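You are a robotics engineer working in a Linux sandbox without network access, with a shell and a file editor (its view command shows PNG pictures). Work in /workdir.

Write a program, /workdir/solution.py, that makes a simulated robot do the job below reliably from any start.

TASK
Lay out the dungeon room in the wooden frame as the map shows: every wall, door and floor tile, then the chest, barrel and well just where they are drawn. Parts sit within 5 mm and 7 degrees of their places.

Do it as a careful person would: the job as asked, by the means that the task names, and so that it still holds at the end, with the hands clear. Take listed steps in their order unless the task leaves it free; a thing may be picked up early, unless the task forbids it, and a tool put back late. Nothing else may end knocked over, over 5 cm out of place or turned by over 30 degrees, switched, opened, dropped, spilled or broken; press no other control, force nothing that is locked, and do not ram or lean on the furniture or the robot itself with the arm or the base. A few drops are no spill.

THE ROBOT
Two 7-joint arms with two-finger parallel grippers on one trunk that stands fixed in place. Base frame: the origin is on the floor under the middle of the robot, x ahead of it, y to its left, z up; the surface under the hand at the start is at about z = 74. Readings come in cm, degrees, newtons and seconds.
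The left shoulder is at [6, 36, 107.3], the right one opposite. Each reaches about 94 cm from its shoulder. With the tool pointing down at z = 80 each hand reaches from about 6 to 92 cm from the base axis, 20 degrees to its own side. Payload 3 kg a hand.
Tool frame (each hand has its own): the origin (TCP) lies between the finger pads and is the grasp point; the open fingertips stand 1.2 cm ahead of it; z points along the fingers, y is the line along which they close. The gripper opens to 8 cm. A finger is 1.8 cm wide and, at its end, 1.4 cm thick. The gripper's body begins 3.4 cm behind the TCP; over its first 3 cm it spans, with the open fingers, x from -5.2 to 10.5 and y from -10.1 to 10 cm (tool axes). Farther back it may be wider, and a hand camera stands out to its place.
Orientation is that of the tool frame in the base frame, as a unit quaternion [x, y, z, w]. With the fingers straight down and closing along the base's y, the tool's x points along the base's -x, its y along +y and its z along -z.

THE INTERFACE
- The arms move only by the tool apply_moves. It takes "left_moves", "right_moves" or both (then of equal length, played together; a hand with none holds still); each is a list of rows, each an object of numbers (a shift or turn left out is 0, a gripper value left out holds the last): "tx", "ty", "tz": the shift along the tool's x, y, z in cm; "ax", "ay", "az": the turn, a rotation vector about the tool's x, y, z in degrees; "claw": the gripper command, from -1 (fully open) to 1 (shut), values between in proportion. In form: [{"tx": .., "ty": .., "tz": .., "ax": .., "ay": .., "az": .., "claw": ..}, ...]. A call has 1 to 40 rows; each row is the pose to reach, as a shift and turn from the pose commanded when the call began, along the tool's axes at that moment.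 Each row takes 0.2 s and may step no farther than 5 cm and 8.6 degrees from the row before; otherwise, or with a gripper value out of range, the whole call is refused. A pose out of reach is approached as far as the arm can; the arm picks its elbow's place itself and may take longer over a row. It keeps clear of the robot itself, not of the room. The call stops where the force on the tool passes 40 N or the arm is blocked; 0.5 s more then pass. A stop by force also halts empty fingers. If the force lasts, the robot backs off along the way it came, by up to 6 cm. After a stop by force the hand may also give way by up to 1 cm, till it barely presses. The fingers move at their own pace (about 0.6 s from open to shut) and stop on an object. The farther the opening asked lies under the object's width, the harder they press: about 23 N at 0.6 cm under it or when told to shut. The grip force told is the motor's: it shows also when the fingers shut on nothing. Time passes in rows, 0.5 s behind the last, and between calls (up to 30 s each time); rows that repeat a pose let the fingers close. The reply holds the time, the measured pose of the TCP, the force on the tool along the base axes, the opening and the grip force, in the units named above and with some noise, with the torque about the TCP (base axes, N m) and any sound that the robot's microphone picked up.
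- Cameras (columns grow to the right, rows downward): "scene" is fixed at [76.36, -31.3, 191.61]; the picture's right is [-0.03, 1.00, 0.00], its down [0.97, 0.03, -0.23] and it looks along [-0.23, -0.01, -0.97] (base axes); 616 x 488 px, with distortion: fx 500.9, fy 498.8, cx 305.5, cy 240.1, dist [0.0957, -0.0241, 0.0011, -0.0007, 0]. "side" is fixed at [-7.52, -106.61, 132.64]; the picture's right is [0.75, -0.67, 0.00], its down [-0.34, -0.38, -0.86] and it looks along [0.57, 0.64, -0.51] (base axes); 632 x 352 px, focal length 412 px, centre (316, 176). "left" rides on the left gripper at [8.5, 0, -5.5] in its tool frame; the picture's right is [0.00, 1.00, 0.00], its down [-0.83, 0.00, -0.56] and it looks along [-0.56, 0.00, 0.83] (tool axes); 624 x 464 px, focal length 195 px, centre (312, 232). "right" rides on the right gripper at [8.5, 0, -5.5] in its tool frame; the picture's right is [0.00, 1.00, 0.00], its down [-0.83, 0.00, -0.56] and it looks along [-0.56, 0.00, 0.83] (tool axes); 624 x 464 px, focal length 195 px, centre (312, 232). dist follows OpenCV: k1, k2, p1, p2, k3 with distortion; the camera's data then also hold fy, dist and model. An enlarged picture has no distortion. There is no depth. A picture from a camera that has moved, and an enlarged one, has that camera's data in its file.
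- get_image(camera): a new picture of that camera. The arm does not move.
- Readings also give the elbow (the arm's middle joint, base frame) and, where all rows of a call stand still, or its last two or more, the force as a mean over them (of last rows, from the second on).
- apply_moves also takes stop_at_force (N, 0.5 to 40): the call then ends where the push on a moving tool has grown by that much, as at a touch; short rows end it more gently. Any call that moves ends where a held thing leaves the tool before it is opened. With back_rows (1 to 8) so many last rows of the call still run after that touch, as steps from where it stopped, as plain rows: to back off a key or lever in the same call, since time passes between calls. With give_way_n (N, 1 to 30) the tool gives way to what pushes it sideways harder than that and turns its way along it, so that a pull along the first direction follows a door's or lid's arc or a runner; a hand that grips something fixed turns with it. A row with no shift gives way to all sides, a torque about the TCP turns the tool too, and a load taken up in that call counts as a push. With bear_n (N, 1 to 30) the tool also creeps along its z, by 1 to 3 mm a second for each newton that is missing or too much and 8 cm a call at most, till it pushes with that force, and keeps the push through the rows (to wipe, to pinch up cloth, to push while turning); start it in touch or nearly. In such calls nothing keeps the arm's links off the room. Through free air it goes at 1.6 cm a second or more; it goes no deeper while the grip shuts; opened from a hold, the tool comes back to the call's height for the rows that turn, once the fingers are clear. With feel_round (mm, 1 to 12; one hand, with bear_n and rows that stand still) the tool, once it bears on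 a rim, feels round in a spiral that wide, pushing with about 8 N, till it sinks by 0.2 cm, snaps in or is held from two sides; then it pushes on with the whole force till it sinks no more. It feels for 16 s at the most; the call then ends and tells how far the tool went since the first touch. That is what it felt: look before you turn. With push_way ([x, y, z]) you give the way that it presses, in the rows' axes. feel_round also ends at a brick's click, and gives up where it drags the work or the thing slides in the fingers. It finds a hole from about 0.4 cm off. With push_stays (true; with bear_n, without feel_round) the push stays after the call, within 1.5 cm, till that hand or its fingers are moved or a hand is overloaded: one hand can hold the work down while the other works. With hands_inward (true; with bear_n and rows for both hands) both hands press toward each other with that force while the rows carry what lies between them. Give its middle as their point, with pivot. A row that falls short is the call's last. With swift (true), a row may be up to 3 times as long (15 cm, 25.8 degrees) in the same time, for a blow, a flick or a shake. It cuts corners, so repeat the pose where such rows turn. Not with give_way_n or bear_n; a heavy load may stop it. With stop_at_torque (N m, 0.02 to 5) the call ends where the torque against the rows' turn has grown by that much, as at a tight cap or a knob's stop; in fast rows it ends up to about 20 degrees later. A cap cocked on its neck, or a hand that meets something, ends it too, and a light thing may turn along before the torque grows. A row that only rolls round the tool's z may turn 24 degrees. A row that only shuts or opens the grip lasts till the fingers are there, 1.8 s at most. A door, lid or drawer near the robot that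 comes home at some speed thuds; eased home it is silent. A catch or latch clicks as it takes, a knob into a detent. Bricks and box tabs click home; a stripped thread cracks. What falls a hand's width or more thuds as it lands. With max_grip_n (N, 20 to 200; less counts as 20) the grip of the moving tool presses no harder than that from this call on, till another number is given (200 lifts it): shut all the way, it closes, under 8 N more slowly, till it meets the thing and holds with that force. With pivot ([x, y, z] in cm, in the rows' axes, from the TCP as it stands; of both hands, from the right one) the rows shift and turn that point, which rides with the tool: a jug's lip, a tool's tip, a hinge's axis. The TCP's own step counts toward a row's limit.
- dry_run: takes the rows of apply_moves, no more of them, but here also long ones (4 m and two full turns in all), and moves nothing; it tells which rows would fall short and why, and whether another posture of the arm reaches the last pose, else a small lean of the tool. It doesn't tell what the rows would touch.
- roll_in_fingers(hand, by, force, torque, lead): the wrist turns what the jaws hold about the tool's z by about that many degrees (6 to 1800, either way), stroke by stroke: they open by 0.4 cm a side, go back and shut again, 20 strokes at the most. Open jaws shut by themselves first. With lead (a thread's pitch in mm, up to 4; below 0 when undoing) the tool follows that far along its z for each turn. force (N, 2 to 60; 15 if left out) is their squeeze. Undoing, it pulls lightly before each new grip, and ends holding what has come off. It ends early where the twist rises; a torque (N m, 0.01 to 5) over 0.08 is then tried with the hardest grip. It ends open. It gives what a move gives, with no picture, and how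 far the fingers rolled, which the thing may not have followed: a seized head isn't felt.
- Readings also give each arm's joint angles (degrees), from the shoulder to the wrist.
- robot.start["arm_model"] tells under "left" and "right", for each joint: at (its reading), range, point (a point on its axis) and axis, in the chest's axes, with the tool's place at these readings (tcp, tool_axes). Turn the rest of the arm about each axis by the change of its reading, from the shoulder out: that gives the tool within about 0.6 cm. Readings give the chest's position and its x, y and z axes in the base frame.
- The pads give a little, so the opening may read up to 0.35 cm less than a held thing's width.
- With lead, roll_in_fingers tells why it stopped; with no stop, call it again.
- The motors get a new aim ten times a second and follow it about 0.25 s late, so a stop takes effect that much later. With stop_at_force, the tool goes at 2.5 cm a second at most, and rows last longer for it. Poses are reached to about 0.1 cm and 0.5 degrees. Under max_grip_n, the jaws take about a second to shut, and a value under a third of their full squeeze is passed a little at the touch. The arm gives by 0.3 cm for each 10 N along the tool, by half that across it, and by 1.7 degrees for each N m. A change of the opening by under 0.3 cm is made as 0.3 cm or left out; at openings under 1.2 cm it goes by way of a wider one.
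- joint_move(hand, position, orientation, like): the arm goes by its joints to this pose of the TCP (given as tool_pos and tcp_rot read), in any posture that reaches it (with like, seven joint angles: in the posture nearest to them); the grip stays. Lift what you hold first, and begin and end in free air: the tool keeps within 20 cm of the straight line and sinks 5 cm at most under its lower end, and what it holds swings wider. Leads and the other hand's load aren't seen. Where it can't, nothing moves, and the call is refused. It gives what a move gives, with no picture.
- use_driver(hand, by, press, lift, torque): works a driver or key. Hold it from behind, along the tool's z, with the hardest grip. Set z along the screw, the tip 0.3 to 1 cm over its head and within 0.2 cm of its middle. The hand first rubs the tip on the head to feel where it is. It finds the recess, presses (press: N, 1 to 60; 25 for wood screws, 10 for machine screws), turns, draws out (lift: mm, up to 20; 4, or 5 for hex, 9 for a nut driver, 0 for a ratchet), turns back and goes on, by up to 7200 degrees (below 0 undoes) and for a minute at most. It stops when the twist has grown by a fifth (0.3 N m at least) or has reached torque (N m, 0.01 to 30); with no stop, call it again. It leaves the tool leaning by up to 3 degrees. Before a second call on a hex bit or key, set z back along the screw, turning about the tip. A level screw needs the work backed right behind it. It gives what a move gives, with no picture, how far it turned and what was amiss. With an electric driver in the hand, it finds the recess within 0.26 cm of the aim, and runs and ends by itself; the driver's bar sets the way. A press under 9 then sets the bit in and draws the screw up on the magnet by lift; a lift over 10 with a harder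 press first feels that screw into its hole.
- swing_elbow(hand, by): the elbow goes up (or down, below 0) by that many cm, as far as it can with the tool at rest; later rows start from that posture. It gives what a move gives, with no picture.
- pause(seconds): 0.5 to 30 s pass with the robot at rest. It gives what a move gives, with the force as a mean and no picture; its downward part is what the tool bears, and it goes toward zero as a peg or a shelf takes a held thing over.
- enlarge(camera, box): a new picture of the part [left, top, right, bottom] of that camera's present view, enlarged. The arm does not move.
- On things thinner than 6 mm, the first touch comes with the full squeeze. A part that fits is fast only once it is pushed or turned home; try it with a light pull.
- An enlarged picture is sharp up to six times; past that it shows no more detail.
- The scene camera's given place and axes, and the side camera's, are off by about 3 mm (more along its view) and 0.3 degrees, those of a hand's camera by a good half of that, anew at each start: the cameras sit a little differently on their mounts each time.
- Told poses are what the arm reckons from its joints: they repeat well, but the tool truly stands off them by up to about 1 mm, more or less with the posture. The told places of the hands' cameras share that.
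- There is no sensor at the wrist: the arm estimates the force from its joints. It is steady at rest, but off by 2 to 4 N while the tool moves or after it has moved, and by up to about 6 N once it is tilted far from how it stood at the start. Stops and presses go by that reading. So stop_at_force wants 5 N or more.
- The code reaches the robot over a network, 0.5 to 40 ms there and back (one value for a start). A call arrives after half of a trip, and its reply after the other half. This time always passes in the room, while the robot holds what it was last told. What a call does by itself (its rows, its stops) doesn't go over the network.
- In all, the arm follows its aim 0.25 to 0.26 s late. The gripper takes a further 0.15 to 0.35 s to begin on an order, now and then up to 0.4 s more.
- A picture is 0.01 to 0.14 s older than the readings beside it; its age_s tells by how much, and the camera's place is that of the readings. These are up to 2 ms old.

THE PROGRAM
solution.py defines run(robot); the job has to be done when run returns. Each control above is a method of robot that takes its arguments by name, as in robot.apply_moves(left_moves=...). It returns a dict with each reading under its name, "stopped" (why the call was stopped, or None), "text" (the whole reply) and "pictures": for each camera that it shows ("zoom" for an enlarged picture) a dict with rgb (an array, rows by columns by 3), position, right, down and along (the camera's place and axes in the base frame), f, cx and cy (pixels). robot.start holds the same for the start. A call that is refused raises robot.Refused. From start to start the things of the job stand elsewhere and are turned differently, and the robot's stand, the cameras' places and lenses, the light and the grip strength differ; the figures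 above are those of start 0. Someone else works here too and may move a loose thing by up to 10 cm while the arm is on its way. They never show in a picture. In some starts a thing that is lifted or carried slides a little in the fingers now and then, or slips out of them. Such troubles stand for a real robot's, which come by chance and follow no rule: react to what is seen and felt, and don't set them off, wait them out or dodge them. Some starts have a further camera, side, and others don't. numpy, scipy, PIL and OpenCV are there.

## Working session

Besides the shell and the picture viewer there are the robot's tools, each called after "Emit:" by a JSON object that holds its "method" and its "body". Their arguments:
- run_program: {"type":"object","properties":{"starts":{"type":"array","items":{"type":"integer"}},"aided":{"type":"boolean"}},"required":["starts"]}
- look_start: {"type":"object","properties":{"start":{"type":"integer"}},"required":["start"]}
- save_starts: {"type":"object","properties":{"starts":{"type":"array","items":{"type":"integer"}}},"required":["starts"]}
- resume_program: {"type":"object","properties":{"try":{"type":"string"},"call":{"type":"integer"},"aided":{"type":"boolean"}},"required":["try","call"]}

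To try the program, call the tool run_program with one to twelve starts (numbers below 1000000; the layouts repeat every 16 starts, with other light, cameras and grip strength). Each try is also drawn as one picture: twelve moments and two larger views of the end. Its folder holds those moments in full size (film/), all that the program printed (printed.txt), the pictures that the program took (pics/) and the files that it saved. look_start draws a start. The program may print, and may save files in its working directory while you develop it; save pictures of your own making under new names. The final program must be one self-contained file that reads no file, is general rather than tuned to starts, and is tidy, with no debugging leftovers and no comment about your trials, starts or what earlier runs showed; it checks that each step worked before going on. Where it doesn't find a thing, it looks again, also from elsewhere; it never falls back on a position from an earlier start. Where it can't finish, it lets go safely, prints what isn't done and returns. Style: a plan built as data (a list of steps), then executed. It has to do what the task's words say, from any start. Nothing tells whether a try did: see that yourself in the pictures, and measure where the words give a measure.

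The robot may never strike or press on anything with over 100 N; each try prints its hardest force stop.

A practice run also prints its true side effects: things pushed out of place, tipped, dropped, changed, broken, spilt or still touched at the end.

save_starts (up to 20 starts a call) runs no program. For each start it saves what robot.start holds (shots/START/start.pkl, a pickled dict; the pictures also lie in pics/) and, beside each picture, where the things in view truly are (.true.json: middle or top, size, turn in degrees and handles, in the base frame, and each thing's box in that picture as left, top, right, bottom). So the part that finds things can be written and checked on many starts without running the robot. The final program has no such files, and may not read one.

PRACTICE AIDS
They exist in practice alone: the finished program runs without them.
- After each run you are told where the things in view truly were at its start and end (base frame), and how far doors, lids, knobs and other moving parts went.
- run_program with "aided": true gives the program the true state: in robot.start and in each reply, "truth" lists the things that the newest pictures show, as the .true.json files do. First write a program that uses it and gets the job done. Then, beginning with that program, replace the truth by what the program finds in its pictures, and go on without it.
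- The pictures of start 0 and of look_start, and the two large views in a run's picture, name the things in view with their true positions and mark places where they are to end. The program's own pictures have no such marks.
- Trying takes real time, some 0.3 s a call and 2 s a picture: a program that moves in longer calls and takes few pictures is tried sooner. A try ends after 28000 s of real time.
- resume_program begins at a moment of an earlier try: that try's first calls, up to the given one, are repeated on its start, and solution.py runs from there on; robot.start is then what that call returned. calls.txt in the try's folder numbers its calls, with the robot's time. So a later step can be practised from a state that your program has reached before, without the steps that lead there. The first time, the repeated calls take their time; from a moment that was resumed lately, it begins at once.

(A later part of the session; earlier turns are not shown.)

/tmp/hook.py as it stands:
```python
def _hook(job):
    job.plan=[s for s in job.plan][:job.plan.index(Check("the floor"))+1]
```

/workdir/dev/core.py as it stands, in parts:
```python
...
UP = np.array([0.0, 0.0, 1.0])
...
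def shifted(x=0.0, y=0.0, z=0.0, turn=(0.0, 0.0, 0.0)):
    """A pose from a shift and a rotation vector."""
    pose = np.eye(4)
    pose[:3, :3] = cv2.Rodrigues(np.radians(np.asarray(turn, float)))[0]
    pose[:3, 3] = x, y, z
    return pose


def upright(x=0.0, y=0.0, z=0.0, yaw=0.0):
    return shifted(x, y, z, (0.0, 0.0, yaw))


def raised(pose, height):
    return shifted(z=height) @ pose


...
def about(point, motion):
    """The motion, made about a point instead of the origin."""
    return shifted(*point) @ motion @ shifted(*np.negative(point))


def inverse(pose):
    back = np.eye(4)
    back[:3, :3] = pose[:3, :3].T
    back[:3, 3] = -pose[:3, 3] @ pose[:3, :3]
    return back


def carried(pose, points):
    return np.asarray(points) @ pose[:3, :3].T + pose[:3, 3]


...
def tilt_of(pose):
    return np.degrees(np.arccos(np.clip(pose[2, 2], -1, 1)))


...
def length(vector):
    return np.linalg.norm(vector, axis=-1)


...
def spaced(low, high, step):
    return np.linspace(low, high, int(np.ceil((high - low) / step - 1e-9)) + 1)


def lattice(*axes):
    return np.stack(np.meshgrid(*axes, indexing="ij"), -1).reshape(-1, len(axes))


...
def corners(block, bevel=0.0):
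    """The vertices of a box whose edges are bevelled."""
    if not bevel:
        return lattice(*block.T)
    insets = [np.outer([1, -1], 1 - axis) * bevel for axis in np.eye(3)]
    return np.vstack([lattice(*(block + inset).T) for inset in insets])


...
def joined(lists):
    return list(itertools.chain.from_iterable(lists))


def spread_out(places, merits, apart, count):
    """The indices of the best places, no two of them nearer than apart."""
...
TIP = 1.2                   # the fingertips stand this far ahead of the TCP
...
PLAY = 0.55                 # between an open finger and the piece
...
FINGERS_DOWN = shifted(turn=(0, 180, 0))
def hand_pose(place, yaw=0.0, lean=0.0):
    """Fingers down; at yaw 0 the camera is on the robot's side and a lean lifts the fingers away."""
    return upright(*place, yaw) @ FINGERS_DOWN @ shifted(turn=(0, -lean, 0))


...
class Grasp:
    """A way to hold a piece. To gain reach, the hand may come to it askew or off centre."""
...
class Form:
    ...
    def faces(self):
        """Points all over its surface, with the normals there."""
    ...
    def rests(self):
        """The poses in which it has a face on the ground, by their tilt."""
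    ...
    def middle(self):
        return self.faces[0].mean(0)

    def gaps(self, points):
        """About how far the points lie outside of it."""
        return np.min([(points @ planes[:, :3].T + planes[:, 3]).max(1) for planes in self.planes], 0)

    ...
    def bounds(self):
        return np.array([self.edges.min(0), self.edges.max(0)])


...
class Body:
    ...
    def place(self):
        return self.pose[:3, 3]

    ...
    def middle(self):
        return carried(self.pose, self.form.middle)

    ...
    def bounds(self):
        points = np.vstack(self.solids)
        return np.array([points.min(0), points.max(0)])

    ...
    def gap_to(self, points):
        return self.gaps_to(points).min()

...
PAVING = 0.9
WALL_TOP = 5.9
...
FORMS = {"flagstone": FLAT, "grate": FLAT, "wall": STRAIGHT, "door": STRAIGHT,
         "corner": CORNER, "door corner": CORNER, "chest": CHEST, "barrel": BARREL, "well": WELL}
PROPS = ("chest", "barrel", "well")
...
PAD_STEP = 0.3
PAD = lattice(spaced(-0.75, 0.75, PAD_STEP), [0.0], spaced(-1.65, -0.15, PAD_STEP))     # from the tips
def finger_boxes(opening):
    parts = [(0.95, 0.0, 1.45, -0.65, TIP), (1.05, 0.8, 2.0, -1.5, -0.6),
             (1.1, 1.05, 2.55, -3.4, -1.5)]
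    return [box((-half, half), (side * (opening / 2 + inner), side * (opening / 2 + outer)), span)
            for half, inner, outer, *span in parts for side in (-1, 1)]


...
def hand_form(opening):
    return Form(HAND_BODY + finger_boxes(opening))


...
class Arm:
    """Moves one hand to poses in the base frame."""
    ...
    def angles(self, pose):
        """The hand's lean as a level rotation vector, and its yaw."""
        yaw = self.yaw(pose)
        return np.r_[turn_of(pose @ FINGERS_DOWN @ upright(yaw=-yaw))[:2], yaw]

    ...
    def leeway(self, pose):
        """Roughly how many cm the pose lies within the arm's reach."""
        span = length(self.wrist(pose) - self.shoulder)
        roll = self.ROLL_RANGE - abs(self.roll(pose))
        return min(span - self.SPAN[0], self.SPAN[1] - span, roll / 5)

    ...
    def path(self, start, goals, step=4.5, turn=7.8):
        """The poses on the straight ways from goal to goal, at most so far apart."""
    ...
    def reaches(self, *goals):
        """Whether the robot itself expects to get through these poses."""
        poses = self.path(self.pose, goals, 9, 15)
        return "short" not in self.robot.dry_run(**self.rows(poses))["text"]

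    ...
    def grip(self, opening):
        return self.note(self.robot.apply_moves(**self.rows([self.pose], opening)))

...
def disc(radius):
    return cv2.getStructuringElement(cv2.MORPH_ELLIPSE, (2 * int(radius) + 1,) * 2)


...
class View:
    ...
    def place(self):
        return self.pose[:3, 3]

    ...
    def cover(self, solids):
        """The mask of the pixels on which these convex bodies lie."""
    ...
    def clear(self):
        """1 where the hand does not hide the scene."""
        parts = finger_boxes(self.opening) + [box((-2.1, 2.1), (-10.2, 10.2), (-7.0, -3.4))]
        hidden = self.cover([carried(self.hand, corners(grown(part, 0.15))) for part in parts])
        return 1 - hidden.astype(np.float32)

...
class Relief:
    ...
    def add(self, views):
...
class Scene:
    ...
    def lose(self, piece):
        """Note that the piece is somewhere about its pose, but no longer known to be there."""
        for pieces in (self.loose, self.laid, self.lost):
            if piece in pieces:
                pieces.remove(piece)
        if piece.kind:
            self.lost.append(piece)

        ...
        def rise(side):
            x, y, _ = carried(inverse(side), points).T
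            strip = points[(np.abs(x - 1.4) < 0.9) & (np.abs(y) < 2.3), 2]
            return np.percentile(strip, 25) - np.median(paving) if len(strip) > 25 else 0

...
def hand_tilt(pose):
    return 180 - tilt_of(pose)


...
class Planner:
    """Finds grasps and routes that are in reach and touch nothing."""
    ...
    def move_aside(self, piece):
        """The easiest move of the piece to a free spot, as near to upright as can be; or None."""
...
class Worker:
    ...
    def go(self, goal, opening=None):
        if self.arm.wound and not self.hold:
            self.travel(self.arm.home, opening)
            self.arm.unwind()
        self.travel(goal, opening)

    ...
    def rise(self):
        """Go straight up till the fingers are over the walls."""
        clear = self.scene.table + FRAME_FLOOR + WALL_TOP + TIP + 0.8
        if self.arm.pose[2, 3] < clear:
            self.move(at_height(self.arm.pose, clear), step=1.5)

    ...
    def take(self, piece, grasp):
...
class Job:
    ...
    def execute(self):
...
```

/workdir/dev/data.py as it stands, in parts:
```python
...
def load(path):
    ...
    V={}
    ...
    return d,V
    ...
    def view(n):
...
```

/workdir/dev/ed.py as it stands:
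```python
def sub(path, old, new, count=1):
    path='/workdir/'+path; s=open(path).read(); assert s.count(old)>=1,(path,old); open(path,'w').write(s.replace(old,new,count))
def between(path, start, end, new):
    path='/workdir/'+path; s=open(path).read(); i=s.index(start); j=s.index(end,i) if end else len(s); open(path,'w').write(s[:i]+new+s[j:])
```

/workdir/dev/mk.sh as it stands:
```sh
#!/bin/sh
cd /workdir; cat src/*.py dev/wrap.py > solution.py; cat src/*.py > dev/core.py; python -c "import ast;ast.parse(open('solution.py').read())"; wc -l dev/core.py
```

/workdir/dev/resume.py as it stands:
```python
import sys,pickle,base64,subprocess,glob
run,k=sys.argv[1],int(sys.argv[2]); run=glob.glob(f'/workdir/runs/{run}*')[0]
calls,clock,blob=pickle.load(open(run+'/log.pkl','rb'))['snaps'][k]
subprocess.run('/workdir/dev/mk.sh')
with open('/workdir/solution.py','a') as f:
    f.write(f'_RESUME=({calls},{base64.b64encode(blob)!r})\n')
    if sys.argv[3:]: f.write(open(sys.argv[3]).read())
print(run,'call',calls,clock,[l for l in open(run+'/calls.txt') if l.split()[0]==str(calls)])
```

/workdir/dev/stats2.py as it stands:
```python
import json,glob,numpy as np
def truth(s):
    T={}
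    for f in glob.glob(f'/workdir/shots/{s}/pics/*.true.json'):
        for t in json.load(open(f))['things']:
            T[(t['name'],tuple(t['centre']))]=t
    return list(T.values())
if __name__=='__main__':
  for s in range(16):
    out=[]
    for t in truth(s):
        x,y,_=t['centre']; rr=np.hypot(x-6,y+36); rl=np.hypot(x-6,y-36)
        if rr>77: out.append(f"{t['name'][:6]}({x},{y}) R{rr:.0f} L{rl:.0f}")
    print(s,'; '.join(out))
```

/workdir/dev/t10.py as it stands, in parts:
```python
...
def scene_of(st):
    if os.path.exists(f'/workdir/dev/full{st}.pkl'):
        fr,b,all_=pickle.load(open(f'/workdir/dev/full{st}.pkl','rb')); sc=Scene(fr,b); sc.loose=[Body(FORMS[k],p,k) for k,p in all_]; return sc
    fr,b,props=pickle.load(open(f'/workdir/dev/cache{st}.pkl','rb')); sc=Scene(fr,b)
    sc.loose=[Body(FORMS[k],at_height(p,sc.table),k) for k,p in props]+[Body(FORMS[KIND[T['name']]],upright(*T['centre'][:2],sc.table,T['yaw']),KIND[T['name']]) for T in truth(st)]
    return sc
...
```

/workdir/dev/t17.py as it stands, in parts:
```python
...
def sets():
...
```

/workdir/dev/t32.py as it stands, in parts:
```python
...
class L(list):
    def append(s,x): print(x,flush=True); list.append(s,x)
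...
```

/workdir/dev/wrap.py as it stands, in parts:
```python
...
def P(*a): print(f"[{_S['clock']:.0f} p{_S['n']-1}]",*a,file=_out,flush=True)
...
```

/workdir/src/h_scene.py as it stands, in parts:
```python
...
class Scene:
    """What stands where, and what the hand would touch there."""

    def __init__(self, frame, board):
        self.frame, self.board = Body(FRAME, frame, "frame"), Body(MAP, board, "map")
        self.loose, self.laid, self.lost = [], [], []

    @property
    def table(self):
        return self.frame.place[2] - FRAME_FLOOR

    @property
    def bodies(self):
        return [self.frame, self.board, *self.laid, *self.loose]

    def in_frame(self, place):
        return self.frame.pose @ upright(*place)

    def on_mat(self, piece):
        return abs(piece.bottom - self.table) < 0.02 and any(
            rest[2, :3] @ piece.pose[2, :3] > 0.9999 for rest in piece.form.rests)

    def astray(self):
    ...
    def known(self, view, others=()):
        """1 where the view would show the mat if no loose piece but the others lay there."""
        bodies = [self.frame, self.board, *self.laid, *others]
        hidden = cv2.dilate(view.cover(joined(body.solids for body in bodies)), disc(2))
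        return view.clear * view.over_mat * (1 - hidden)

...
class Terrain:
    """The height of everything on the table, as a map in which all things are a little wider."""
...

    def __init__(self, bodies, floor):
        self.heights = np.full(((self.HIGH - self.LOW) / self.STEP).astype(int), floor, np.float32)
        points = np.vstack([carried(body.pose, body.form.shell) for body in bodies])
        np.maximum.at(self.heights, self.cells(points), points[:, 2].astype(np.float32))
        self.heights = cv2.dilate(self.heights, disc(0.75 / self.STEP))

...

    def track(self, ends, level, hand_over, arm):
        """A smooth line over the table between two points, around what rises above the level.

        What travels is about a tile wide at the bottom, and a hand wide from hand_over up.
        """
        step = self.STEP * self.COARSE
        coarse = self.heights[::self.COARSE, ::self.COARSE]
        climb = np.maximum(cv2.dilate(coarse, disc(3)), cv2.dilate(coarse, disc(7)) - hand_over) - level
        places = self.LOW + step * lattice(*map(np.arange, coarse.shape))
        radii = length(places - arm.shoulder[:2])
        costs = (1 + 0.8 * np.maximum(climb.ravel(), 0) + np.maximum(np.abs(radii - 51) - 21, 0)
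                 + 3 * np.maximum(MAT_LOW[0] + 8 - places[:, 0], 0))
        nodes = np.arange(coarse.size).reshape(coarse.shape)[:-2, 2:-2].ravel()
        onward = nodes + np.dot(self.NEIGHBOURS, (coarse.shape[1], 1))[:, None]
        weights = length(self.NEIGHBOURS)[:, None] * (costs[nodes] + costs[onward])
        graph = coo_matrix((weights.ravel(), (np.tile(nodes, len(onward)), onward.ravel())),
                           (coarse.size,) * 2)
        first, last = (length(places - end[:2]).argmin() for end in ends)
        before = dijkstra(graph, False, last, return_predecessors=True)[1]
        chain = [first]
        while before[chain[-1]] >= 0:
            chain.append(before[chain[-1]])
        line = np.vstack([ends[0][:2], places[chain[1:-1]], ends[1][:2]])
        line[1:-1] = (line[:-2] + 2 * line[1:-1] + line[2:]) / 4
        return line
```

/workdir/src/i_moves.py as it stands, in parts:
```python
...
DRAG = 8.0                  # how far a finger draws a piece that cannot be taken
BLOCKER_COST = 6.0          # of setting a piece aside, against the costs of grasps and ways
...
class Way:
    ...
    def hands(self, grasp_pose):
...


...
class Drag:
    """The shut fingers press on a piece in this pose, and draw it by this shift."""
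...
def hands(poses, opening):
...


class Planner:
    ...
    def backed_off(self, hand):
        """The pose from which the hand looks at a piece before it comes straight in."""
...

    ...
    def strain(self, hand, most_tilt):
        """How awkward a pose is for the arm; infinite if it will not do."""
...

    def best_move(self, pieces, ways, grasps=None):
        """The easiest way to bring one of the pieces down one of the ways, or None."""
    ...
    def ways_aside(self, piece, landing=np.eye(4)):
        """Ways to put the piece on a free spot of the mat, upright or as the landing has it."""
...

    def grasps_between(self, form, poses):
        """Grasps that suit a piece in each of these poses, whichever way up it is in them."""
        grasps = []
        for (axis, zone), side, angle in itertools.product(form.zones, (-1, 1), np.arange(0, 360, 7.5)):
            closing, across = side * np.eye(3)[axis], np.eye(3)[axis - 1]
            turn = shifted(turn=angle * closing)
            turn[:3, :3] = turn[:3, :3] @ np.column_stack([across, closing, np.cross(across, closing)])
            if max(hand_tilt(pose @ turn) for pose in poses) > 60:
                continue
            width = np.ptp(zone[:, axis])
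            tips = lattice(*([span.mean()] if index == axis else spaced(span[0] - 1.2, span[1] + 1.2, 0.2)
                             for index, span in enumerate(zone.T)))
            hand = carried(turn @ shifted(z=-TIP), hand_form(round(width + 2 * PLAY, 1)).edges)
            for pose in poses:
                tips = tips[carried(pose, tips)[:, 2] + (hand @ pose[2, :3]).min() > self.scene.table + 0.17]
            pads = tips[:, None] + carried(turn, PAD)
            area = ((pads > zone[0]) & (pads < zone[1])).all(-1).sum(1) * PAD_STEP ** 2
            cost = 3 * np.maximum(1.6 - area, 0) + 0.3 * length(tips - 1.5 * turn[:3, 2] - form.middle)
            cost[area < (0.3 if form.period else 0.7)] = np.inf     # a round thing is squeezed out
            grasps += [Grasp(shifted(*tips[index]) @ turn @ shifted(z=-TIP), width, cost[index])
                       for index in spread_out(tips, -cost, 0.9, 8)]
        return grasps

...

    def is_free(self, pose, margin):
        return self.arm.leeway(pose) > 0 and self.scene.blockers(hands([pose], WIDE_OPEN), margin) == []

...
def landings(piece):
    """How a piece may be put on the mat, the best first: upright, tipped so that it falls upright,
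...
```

```bash
cd /workdir && cat > dev/t48.py <<'EOF'
# coverage of props fallen in the finished room
from data import *
import time,zlib,io
class _Up(pickle.Unpickler):
    def persistent_load(self,k): return globals()[k]
    def find_class(self,m,n): return globals()[n] if n in globals() and m not in('numpy','collections','builtins') and not m.startswith('numpy') else super().find_class(m,n)
def snap(run,k):
    return _Up(io.BytesIO(zlib.decompress(pickle.load(open(glob.glob(f'/workdir/runs/{run}*')[0]+'/log.pkl','rb'))['snaps'][k][2]))).load()
def planner(d):
    arm=Arm.__new__(Arm); arm.shoulder=d['shoulder']; arm.reaches=lambda *g:True; arm.pose=hand_pose((45,-36,100))
    return Planner(d['job']['scene'],arm)
def cases(sc,n,seed):
    rng=np.random.default_rng(seed)
    while n:
        kind=PROPS[rng.integers(3)]; form=FORMS[kind]
        rest=form.rests[rng.integers(len(form.rests))] if kind=='chest' else [r for r in form.rests if tilt_of(r)<1 or abs(tilt_of(r)-90)<1 or tilt_of(r)>179][rng.integers(2)]
        if kind=='well' and rng.random()<.6: rest=[form.rests[0],form.rests[-1]][rng.integers(2)]
        b=Body(form,upright(yaw=rng.uniform(0,360))@rest,kind)
        xy=rng.uniform(-8.3,8.3,2)
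        b.pose=sc.frame.pose@shifted(*(xy-b.middle[:2]),PAVING-b.bottom)@b.pose
        pts=carried(b.pose,form.faces[0]); pts=pts[pts[:,2]>sc.frame.place[2]+PAVING+.1]
        if min(o.gap_to(pts) for o in sc.laid)<0: continue
        n-=1; yield b,xy
if __name__=='__main__':
    d=snap('028_start82',33); sc=d['job']['scene']; pl=planner(d); others=[p for p in sc.loose if p.kind!='barrel']
    laid=list(sc.laid)
    for b,xy in list(cases(sc,int(sys.argv[1]),int(sys.argv[2]))):
        sc.loose=[b]; sc.laid=[p for p in laid if p.kind!=b.kind]; t=time.time()
        pts=carried(b.pose,b.form.faces[0]); loc=carried(inverse(sc.frame.pose),pts); gaps=9.04-np.abs(loc[:,:2]).max(0)
        m=pl.move_aside(b); t1=time.time()-t
        print(b.kind,'tilt %.0f'%tilt_of(b.pose),xy.round(1),'gaps',gaps.round(1),'%.0fs'%t1, m and ('hand tilt %.0f landing %.0f cost %.1f'%(hand_tilt(b.pose@m.grasp.pose),tilt_of(m.way.poses[-1]),m.grasp.cost)),flush=True)
EOF
(timeout 500 python dev/t48.py 20 0 > /tmp/c0.txt 2>&1 & timeout 500 python dev/t48.py 20 1 > /tmp/c1.txt 2>&1; wait); cat /tmp/c0.txt /tmp/c1.txt
```

```text
well tilt 0 [5.2 6.9] gaps [2.2 0.6] 48s None
chest tilt 90 [0.7 7.2] gaps [7.1 0.3] 3s hand tilt 0 landing 90 cost 3.8
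barrel tilt 0 [ 5.9 -7.7] gaps [2.  0.2] 31s None
well tilt 180 [ 0.7 -3.3] gaps [6.8 4.1] 7s None
barrel tilt 0 [-6.2  2.8] gaps [1.8 5.2] 1s hand tilt 0 landing 0 cost 0.0
well tilt 90 [ 3.1 -1.8] gaps [4.2 5.6] 4s hand tilt 8 landing 30 cost 2.0
well tilt 0 [-3.1 -0.2] gaps [4.3 7.2] 1s hand tilt 0 landing 0 cost 0.0
well tilt 90 [ 1.2 -3. ] gaps [6.1 4.4] 3s hand tilt 15 landing 30 cost 0.2
well tilt 180 [-4.5  2. ] gaps [2.9 5.4] 8s None
barrel tilt 0 [ 4.8 -4.3] gaps [3.2 3.6] 1s hand tilt 0 landing 0 cost 0.0
chest tilt 90 [-2.7 -5.8] gaps [4.6 1.8] 2s hand tilt 0 landing 90 cost 3.8
well tilt 90 [-7.4 -1.6] gaps [-0.1  6.3] 7s hand tilt 0 landing 90 cost 0.4
barrel tilt 90 [ 1.3 -3.3] gaps [6.1 4.3] 11s None
chest tilt 180 [ 7.3 -2.2] gaps [0.5 5.2] 3s hand tilt 8 landing 180 cost 3.8
barrel tilt 90 [ 4.3 -0. ] gaps [3.2 7.9] 10s None
barrel tilt 90 [3.8 7.1] gaps [3.7 0.5] 5s None
barrel tilt 0 [6.5 5.4] gaps [1.5 2.7] 34s None
chest tilt 90 [5. 7.] gaps [3.  0.9] 1s hand tilt 30 landing 15 cost 3.1
barrel tilt 0 [ 7.1 -7.2] gaps [0.9 0.8] 27s None
chest tilt 90 [-4.3  6.4] gaps [3.7 1. ] 3s hand tilt 0 landing 90 cost 3.8
barrel tilt 90 [-5.9  7.4] gaps [1.6 0.5] 6s None
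chest tilt 90 [ 5.4 -1.5] gaps [2.3 6.4] 1s hand tilt 22 landing 15 cost 0.3
well tilt 0 [-0.8 -6.1] gaps [6.7 1.4] 1s hand tilt 0 landing 0 cost 0.0
barrel tilt 0 [-3.9  4.2] gaps [4.1 3.8] 2s hand tilt 0 landing 0 cost 0.0
chest tilt 90 [8.  7.7] gaps [-0.   0.4] 6s None
chest tilt 90 [-3.7 -5.6] gaps [3.6 2. ] 3s hand tilt 0 landing 90 cost 3.8
chest tilt 180 [-6.4  2. ] gaps [1.  6.1] 2s hand tilt 0 landing 180 cost 0.5
well tilt 0 [5.9 1.5] gaps [1.6 5.9] 3s hand tilt 8 landing 0 cost 3.0
chest tilt 90 [0.2 0.2] gaps [7.2 7.1] 4s hand tilt 0 landing 90 cost 3.8
chest tilt 180 [5.3 3. ] gaps [2.2 4.2] 3s hand tilt 0 landing 180 cost 2.2
well tilt 180 [-5.1 -6.9] gaps [2.3 0.5] 5s None
chest tilt 180 [ 6.3 -0.5] gaps [1.1 6.9] 4s None
barrel tilt 90 [-4.7  2.3] gaps [3.2 5.2] 12s None
well tilt 90 [-0.3  6.6] gaps [7.  0.8] 5s hand tilt 8 landing 45 cost 8.0
well tilt 180 [7.  5.4] gaps [0.5 2. ] 4s None
chest tilt 90 [-4.2  4.5] gaps [3.5 3.4] 2s hand tilt 0 landing 90 cost 0.4
well tilt 90 [ 5.4 -5.6] gaps [2.2 1.7] 13s hand tilt 7 landing 90 cost 4.5
chest tilt 0 [ 3.2 -5.3] gaps [4.5 2.1] 0s hand tilt 0 landing 0 cost 0.5
barrel tilt 90 [-3.9 -1.3] gaps [3.7 6.6] 14s None
barrel tilt 90 [-2.   3.7] gaps [5.5 3.7] 12s None
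```

```bash
cd /workdir && cat > /tmp/e2.py <<'EOF'
import sys; sys.path.insert(0,'/workdir/dev')
from ed import *
sub('src/h_scene.py','''    @property
    def bodies(self):
        return [self.frame, self.board, *self.laid, *self.loose]
''','''    @property
    def fixed(self):
        return [self.frame, self.board, *self.laid]

    @property
    def bodies(self):
        return self.fixed + self.loose
''')
sub('src/h_scene.py','''        bodies = [self.frame, self.board, *self.laid, *others]
        hidden = cv2.dilate(view.cover(joined(body.solids for body in bodies)), disc(2))
''','''        hidden = cv2.dilate(view.cover(joined(body.solids for body in [*self.fixed, *others])), disc(2))
''')
between('src/h_scene.py','''    def __init__(self, bodies, floor):
        self.heights''','''    def track(''','''    def __init__(self, bodies, floor, wider=0.75):
        heights = np.full(((self.HIGH - self.LOW) / self.STEP).astype(int), floor, np.float32)
        points = np.vstack([carried(body.pose, body.form.shell) for body in bodies])
        np.maximum.at(heights, self.cells(points, heights.shape), points[:, 2].astype(np.float32))
        self.heights = cv2.erode(cv2.dilate(heights, disc(3)), disc(3 - wider / self.STEP))

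    def cells(self, points, shape):
        return tuple(np.clip(np.round((points[..., axis] - self.LOW[axis]) / self.STEP).astype(int),
                             0, shape[axis] - 1) for axis in (0, 1))

    def room_under(self, points):
        """The least room under a set of points, or under each of several sets."""
        return (points[..., 2] - self.heights[self.cells(points, self.heights.shape)]).min(-1)

''')
between('src/i_moves.py','''    def grasps_between(''','''    def is_free(''','''    def grasps_between(self, piece, landing):
        """Grasps that suit a piece both as it lies and as it is to land, whichever way up that is."""
        form, poses = piece.form, [raised(landing, self.scene.table), piece.pose]
        terrain, grasps = Terrain(self.scene.fixed, self.scene.table, wider=0.25), []
        for (axis, zone), side, angle in itertools.product(form.zones, (-1, 1), np.arange(0, 360, 7.5)):
            closing, across = side * np.eye(3)[axis], np.eye(3)[axis - 1]
            turn = shifted(turn=angle * closing)
            turn[:3, :3] = turn[:3, :3] @ np.column_stack([across, closing, np.cross(across, closing)])
            if max(hand_tilt(pose @ turn) for pose in poses) > 60:
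                continue
            width = np.ptp(zone[:, axis])
            tips = lattice(*([span.mean()] if index == axis else spaced(span[0] - 1.2, span[1] + 1.2, 0.2)
                             for index, span in enumerate(zone.T)))
            pads = tips[:, None] + carried(turn, PAD)
            area = ((pads > zone[0]) & (pads < zone[1])).all(-1).sum(1) * PAD_STEP ** 2
            cost = 3 * np.maximum(1.6 - area, 0) + 0.3 * length(tips - 1.5 * turn[:3, 2] - form.middle)
            fit = area >= (0.3 if form.period else 0.7)     # a round thing is squeezed out
            hand = carried(turn @ shifted(z=-TIP), hand_form(round(width + 2 * PLAY, 1)).edges)
            for pose in poses:
                points = hand @ pose[:3, :3].T
                low = points[points[:, 2] < WALL_TOP + 0.5]
                fit[fit] = terrain.room_under(carried(pose, tips[fit])[:, None] + low) > 0.2
            grasps += [Grasp(shifted(*tips[index]) @ turn @ shifted(z=-TIP), width, cost[index])
                       for index in spread_out(tips, np.where(fit, -cost, -np.inf), 0.9, 8)]
        return grasps

    def move_aside(self, piece):
        """The easiest move of the piece to a free spot, as near to upright as can be; or None."""
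        is_round = not piece.form.period
        if is_round and abs(piece.pose[2, 2]) > 0.99:       # the fingers fit best along the walls
            x, y, _ = self.scene.frame.pose[:3, 0] @ piece.pose[:3, :3]
            piece.pose = piece.pose @ upright(yaw=np.degrees(np.arctan2(y, x)))
        if tilt_of(piece.pose) < 5 and (move := self.best_move([piece], self.ways_aside(piece))):
            return move
        for landing in landings(piece):
            grasps = self.grasps_between(piece, landing)
            if is_round:                                    # the shutting fingers turn it into line
                grasps = [Grasp(about(piece.form.middle, shifted(turn=twist * piece.pose[2, :3])) @ grasp.pose,
                                grasp.width, grasp.cost + abs(twist) / 3)
                          for grasp in grasps for twist in (0, -6, 6, -12, 12, -18, 18)]
            if grasps and (move := self.best_move([piece], self.ways_aside(piece, landing), grasps)):
                return move
        return None

    def drag(self, piece):
        """The easiest way to draw a piece that cannot be taken into the open, or None."""
        def gain(shift):
            end = (top + shift)[None]
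            room = min(body.gap_to(end) for body in (scene.frame, scene.board))
            from_walls = min((body.gap_to(end + 3 * UP) for body in scene.laid), default=5)
            return min(room, 12) + min(from_walls, 5) + min(arm.leeway(hand_pose(end[0])), 5)

        def in_the_way(body, shift):
            return scene.blockers([Body(body.form, shifted(*shift * part + 0.25 * UP) @ body.pose)
                                   for part in (0.25, 0.5, 0.75, 1.0)], -0.1, piece)

        def touching(yaw, lean, skew):
            hand = hand_pose((0, 0, 0), yaw, lean) @ shifted(turn=(skew, 0, 0))
            tips = carried(hand, np.vstack([corners(pad) for pad in finger_boxes(0)[:2]]))
            return shifted(*top - tips[tips[:, 2] < tips[:, 2].min() + 0.2].mean(0)) @ hand

        scene, arm = self.scene, self.arm
        points = carried(piece.pose, piece.form.faces[0])
        over = points[length((points - piece.bounds.mean(0))[:, :2]) < 0.7]
        top = np.r_[piece.bounds.mean(0)[:2], over[:, 2].max(initial=piece.middle[2])]
        shifts = sorted((far * upright(yaw=yaw)[:3, 0] for far in (DRAG, DRAG / 2) for yaw in range(0, 360, 30)),
                        key=gain, reverse=True)
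        shifts = [(shift, met) for shift in shifts if (met := in_the_way(piece, shift)) is not None][:3]
        poses = itertools.starmap(touching, lattice(spaced(0, 355, 5), spaced(-60, 60, 7.5), spaced(-24, 24, 8)))
        best, least = None, np.inf if shifts else 0
        for cost, hand in sorted(((self.strain(hand, 65), hand) for hand in poses), key=first_item):
            if cost >= least:
                break
            way_in = hands([raised(hand, 0.3)] + arm.path(hand, [self.backed_off(hand)], 2.0), 0)
            before = scene.blockers(way_in, ignore=piece)
            if before is None or min(body.gap_to(points) for body in way_in) < 0.1:
                continue
            for rank, (shift, met) in enumerate(shifts):
                after = in_the_way(way_in[0], shift)
                blockers = list(dict.fromkeys(before + met + (after or [])))
                total = cost + rank + BLOCKER_COST * len(blockers)
                if after is not None and total < least and arm.reaches(self.backed_off(hand), hand):
                    best, least = Drag(piece, hand, shift, blockers), total
        return best

''')
sub('dev/t48.py','''        print(b.kind,''','''        dr=None if m else pl.drag(b); t2=time.time()-t-t1
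        print('' if m else f'DRAG {t2:.0f}s '+(str(dr and (pl.arm.angles(dr.hand).round(),dr.shift.round(1)))),b.kind,''')
EOF
python /tmp/e2.py; (timeout 560 python dev/t48.py 20 0 > /tmp/c0.txt 2>&1 & timeout 560 python dev/t48.py 20 1 > /tmp/c1.txt 2>&1; wait); cat /tmp/c0.txt /tmp/c1.txt
```

```text
DRAG 4s (array([ 0., -0., 70.]), array([-0., -8.,  0.])) well tilt 0 [5.2 6.9] gaps [2.2 0.6] 9s None
 chest tilt 90 [0.7 7.2] gaps [7.1 0.3] 1s hand tilt 0 landing 90 cost 0.4
DRAG 4s (array([ 0.,  0., 90.]), array([-6.9,  4. ,  0. ])) barrel tilt 0 [ 5.9 -7.7] gaps [2.  0.2] 8s None
 well tilt 180 [ 0.7 -3.3] gaps [6.8 4.1] 1s hand tilt 0 landing 180 cost 1.9
 barrel tilt 0 [-6.2  2.8] gaps [1.8 5.2] 1s hand tilt 0 landing 0 cost 0.0
 well tilt 90 [ 3.1 -1.8] gaps [4.2 5.6] 1s hand tilt 8 landing 30 cost 0.2
 well tilt 0 [-3.1 -0.2] gaps [4.3 7.2] 1s hand tilt 0 landing 0 cost 0.0
 well tilt 90 [ 1.2 -3. ] gaps [6.1 4.4] 0s hand tilt 22 landing 15 cost 0.5
 well tilt 180 [-4.5  2. ] gaps [2.9 5.4] 1s hand tilt 0 landing 180 cost 1.9
 barrel tilt 0 [ 4.8 -4.3] gaps [3.2 3.6] 1s hand tilt 0 landing 0 cost 0.0
 chest tilt 90 [-2.7 -5.8] gaps [4.6 1.8] 1s hand tilt 0 landing 90 cost 0.4
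 well tilt 90 [-7.4 -1.6] gaps [-0.1  6.3] 2s hand tilt 0 landing 90 cost 0.3
 barrel tilt 90 [ 1.3 -3.3] gaps [6.1 4.3] 1s hand tilt 0 landing 90 cost 1.9
 chest tilt 180 [ 7.3 -2.2] gaps [0.5 5.2] 1s hand tilt 0 landing 180 cost 3.1
 barrel tilt 90 [ 4.3 -0. ] gaps [3.2 7.9] 1s hand tilt 0 landing 90 cost 3.0
DRAG 4s (array([ 0., -0., 75.]), array([-6.9, -4. ,  0. ])) barrel tilt 90 [3.8 7.1] gaps [3.7 0.5] 1s None
DRAG 4s (array([ 0., -0.,  0.]), array([-8.,  0.,  0.])) barrel tilt 0 [6.5 5.4] gaps [1.5 2.7] 9s None
 chest tilt 90 [5. 7.] gaps [3.  0.9] 1s hand tilt 30 landing 15 cost 4.6
DRAG 4s (array([  6.,   4., 120.]), array([-6.9,  4. ,  0. ])) barrel tilt 0 [ 7.1 -7.2] gaps [0.9 0.8] 7s None
 chest tilt 90 [-4.3  6.4] gaps [3.7 1. ] 1s hand tilt 0 landing 90 cost 0.4
DRAG 4s (array([ 0., -0., 85.]), array([ 2. , -3.5,  0. ])) barrel tilt 90 [-5.9  7.4] gaps [1.6 0.5] 1s None
 chest tilt 90 [ 5.4 -1.5] gaps [2.3 6.4] 1s hand tilt 22 landing 15 cost 0.4
 well tilt 0 [-0.8 -6.1] gaps [6.7 1.4] 1s hand tilt 0 landing 0 cost 0.0
 barrel tilt 0 [-3.9  4.2] gaps [4.1 3.8] 1s hand tilt 0 landing 0 cost 0.0
DRAG 6s (array([ 0.,  8., 90.]), array([-6.9, -4. ,  0. ])) chest tilt 90 [8.  7.7] gaps [-0.   0.4] 2s None
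 chest tilt 90 [-3.7 -5.6] gaps [3.6 2. ] 1s hand tilt 0 landing 90 cost 0.4
 chest tilt 180 [-6.4  2. ] gaps [1.  6.1] 1s hand tilt 0 landing 180 cost 0.3
 well tilt 0 [5.9 1.5] gaps [1.6 5.9] 0s hand tilt 0 landing 0 cost 0.0
 chest tilt 90 [0.2 0.2] gaps [7.2 7.1] 1s hand tilt 0 landing 90 cost 0.4
 chest tilt 180 [5.3 3. ] gaps [2.2 4.2] 1s hand tilt 0 landing 180 cost 0.4
DRAG 4s (array([ 0., -0., 70.]), array([6.9, 4. , 0. ])) well tilt 180 [-5.1 -6.9] gaps [2.3 0.5] 1s None
 chest tilt 180 [ 6.3 -0.5] gaps [1.1 6.9] 1s hand tilt 8 landing 180 cost 4.2
 barrel tilt 90 [-4.7  2.3] gaps [3.2 5.2] 1s hand tilt 0 landing 90 cost 1.9
DRAG 4s (array([ 0., -0.,  0.]), array([-2. , -3.5,  0. ])) well tilt 90 [-0.3  6.6] gaps [7.  0.8] 2s None
DRAG 4s (array([-0., -0., -0.]), array([-0., -8.,  0.])) well tilt 180 [7.  5.4] gaps [0.5 2. ] 1s None
 chest tilt 90 [-4.2  4.5] gaps [3.5 3.4] 1s hand tilt 22 landing 30 cost 2.3
 well tilt 90 [ 5.4 -5.6] gaps [2.2 1.7] 2s hand tilt 22 landing 90 cost 2.8
 chest tilt 0 [ 3.2 -5.3] gaps [4.5 2.1] 0s hand tilt 0 landing 0 cost 0.5
 barrel tilt 90 [-3.9 -1.3] gaps [3.7 6.6] 1s hand tilt 0 landing 90 cost 1.9
 barrel tilt 90 [-2.   3.7] gaps [5.5 3.7] 1s hand tilt 0 landing 90 cost 1.9
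```

```bash
cd /workdir && cat > dev/hookC.py <<'EOF'
def _hook(job):
    w,sc=job.worker,job.scene; last=job.plan[-1]; job.finished.add(last)
    for kind,x,y,yaw in _CASES:
        try:
            prop=next(p for p in sc.laid if p.kind==kind)
            sc.laid.remove(prop); sc.loose.append(prop)
            m=w.planner.best_move([prop],w.planner.ways_aside(prop))
            w.take(prop,m.grasp); w.rise()
            w.go(shifted(*sc.frame.place+(x,y,8.8))@upright(yaw=yaw)@FINGERS_DOWN)
            w.hold=None; w.arm.grip(m.grasp.width+1); sc.lose(prop); job.doubts.append(w.arm.pose[:3,3].copy())
        except Trouble as t:
            job.doubts.append(t.place)
        P('CASE',kind,x,y); job.attempts.clear()
        try: job.execute(); print(kind,x,y,'recovered',_S['clock'])
        except Stuck as e: print(kind,x,y,'STUCK',e); return
    job.finished.discard(last)
EOF
grep -n "checking the room" runs/028_start87/log.txt; (echo "_CASES=[('barrel',-7.3,-7.3,0),('barrel',0,8.3,30),('well',6.8,-6.8,0),('chest',-7,7,40),('barrel',7,7.5,0),('well',-8.6,0,0)]"; cat dev/hookC.py) > /tmp/hook.py; python dev/resume.py 028_start87 $(grep "checking the room" runs/028_start87/log.txt | head -1 | sed 's/.*#\([0-9]*\).*/\1/') /tmp/hook.py
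```

```text
213:[728 p145] STEP #30 checking the room j [  7.  21. -10.] off [-0.    0.09 -0.02]
2576 dev/core.py
/workdir/runs/028_start87 call 397 727.7 ['397 727.8 s enlarge\n']
```

Emit:
{"method": "resume_program", "body": {"try": "028_start87", "call": 397}}

```text
start 87: the program ran to its end; ended at 2569 s after 1088 calls; force stops 0; side effects: none; picture: runs/029_start87/film.png
truly, at the start (base frame, cm): flagstone tile middle [38.5, -24.5, 74.4], turned 80.0 degrees; iron grate tile middle [43.9, -41.3, 74.4], turned 178.0 degrees; flagstone tile middle [52.5, -4.0, 74.4], turned 154.0 degrees; flagstone tile middle [32.5, -66.8, 74.4], turned 27.0 degrees; straight wall tile middle [59.4, -17.6, 76.9], turned 144.0 degrees; double door corner tile middle [38.8, -32.7, 76.9], turned 3.0 degrees; blind corner tile middle [62.5, -4.2, 76.9], turned 22.0 degrees; straight wall tile middle [52.3, -73.2, 76.9], turned 151.0 degrees; straight wall tile middle [70.5, -15.0, 76.9], turned -4.0 degrees; door wall tile middle [71.4, -54.5, 76.9], turned -114.0 degrees; straight wall tile middle [83.8, -8.0, 76.9], turned 151.0 degrees; straight wall tile middle [43.8, -59.8, 76.9], turned -152.0 degrees; straight wall tile middle [49.1, 6.8, 76.9], turned 17.0 degrees; blind corner tile middle [66.9, -65.3, 76.9], turned -135.0 degrees; door wall tile middle [74.8, 5.3, 76.9], turned -89.0 degrees; blind corner tile middle [57.3, -61.8, 76.9], turned -58.0 degrees
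truly, at the end (base frame, cm): flagstone tile middle [58.6, -39.7, 75.3], turned -179.0 degrees; iron grate tile middle [63.7, -39.5, 75.3], turned 180.0 degrees; flagstone tile middle [63.8, -34.4, 75.3], turned 180.0 degrees; flagstone tile middle [58.6, -34.6, 75.3], turned 1.0 degrees; straight wall tile middle [68.9, -34.5, 77.8], turned -90.0 degrees; double door corner tile middle [69.0, -29.4, 77.8], turned -90.0 degrees; blind corner tile middle [53.6, -29.4, 77.8], turned -1.0 degrees; straight wall tile middle [58.8, -29.3, 77.8], turned 0.0 degrees; straight wall tile middle [68.9, -39.6, 77.8], turned -90.0 degrees; door wall tile middle [63.6, -44.7, 77.8], turned -179.0 degrees; straight wall tile middle [53.5, -39.7, 77.8], turned 90.0 degrees; straight wall tile middle [58.5, -44.8, 77.8], turned -179.0 degrees; straight wall tile middle [63.9, -29.3, 77.8], turned 0.0 degrees; blind corner tile middle [68.8, -44.7, 77.8], turned -179.0 degrees; door wall tile middle [53.5, -34.6, 77.8], turned 90.0 degrees; blind corner tile middle [53.4, -44.8, 77.8], turned 90.0 degrees
picking up what fell: the barrel was dragged, as it could not be taken where it lay
picking up what fell: the barrel was dragged, as it could not be taken where it lay
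picking up what fell: the barrel was dragged, as it could not be taken where it lay
barrel -7.3 -7.3 recovered 983.3
picking up what fell: the barrel is let go on its edge or side
picking up what fell: the barrel is let go on its edge or side
barrel 0 8.3 recovered 1154.0
picking up what fell: the well was dragged, as it could not be taken where it lay
picking up what fell: the well is let go on its edge or side
picking up what fell: the well is let go on its edge or side
well 6.8 -6.8 recovered 1394.8
picking up what fell: the chest was dragged, as it could not be taken where it lay
picking up what fell: the chest was dragged, as it could not be taken where it lay
picking up what fell: the chest was dragged, as it could not be taken where it lay
picking up what fell: the chest was dragged, as it could not be taken where it lay
picking up what fell: the chest is let go on its edge or side
chest -7 7 recovered 1798.4
picking up what fell: the barrel was dragged, as it could not be taken where it lay
picking up what fell: the barrel was dragged, as it could not be taken where it lay
barrel 7 7.5 recovered 1997.5
picking up what fell: the well cannot be taken where it lies
picking up what fell: the well cannot be taken where it lies
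picking up what fell: the well is let go on its edge or side
picking up what fell: the well is let go on its edge or side
picking up what fell: the well is let go on its edge or side
picking up what fell: the well is let go on its edge or side
picking up what fell: the well is let go on its edge or side
picking up what fell: the well is let go on its edge or side
picking up what fell: the well is let go on its edge or side
picking up what fell: the well is let go on its edge or side
well -8.6 0 STUCK picking up what fell failed too often
Stuck picking up what fell failed too often
```

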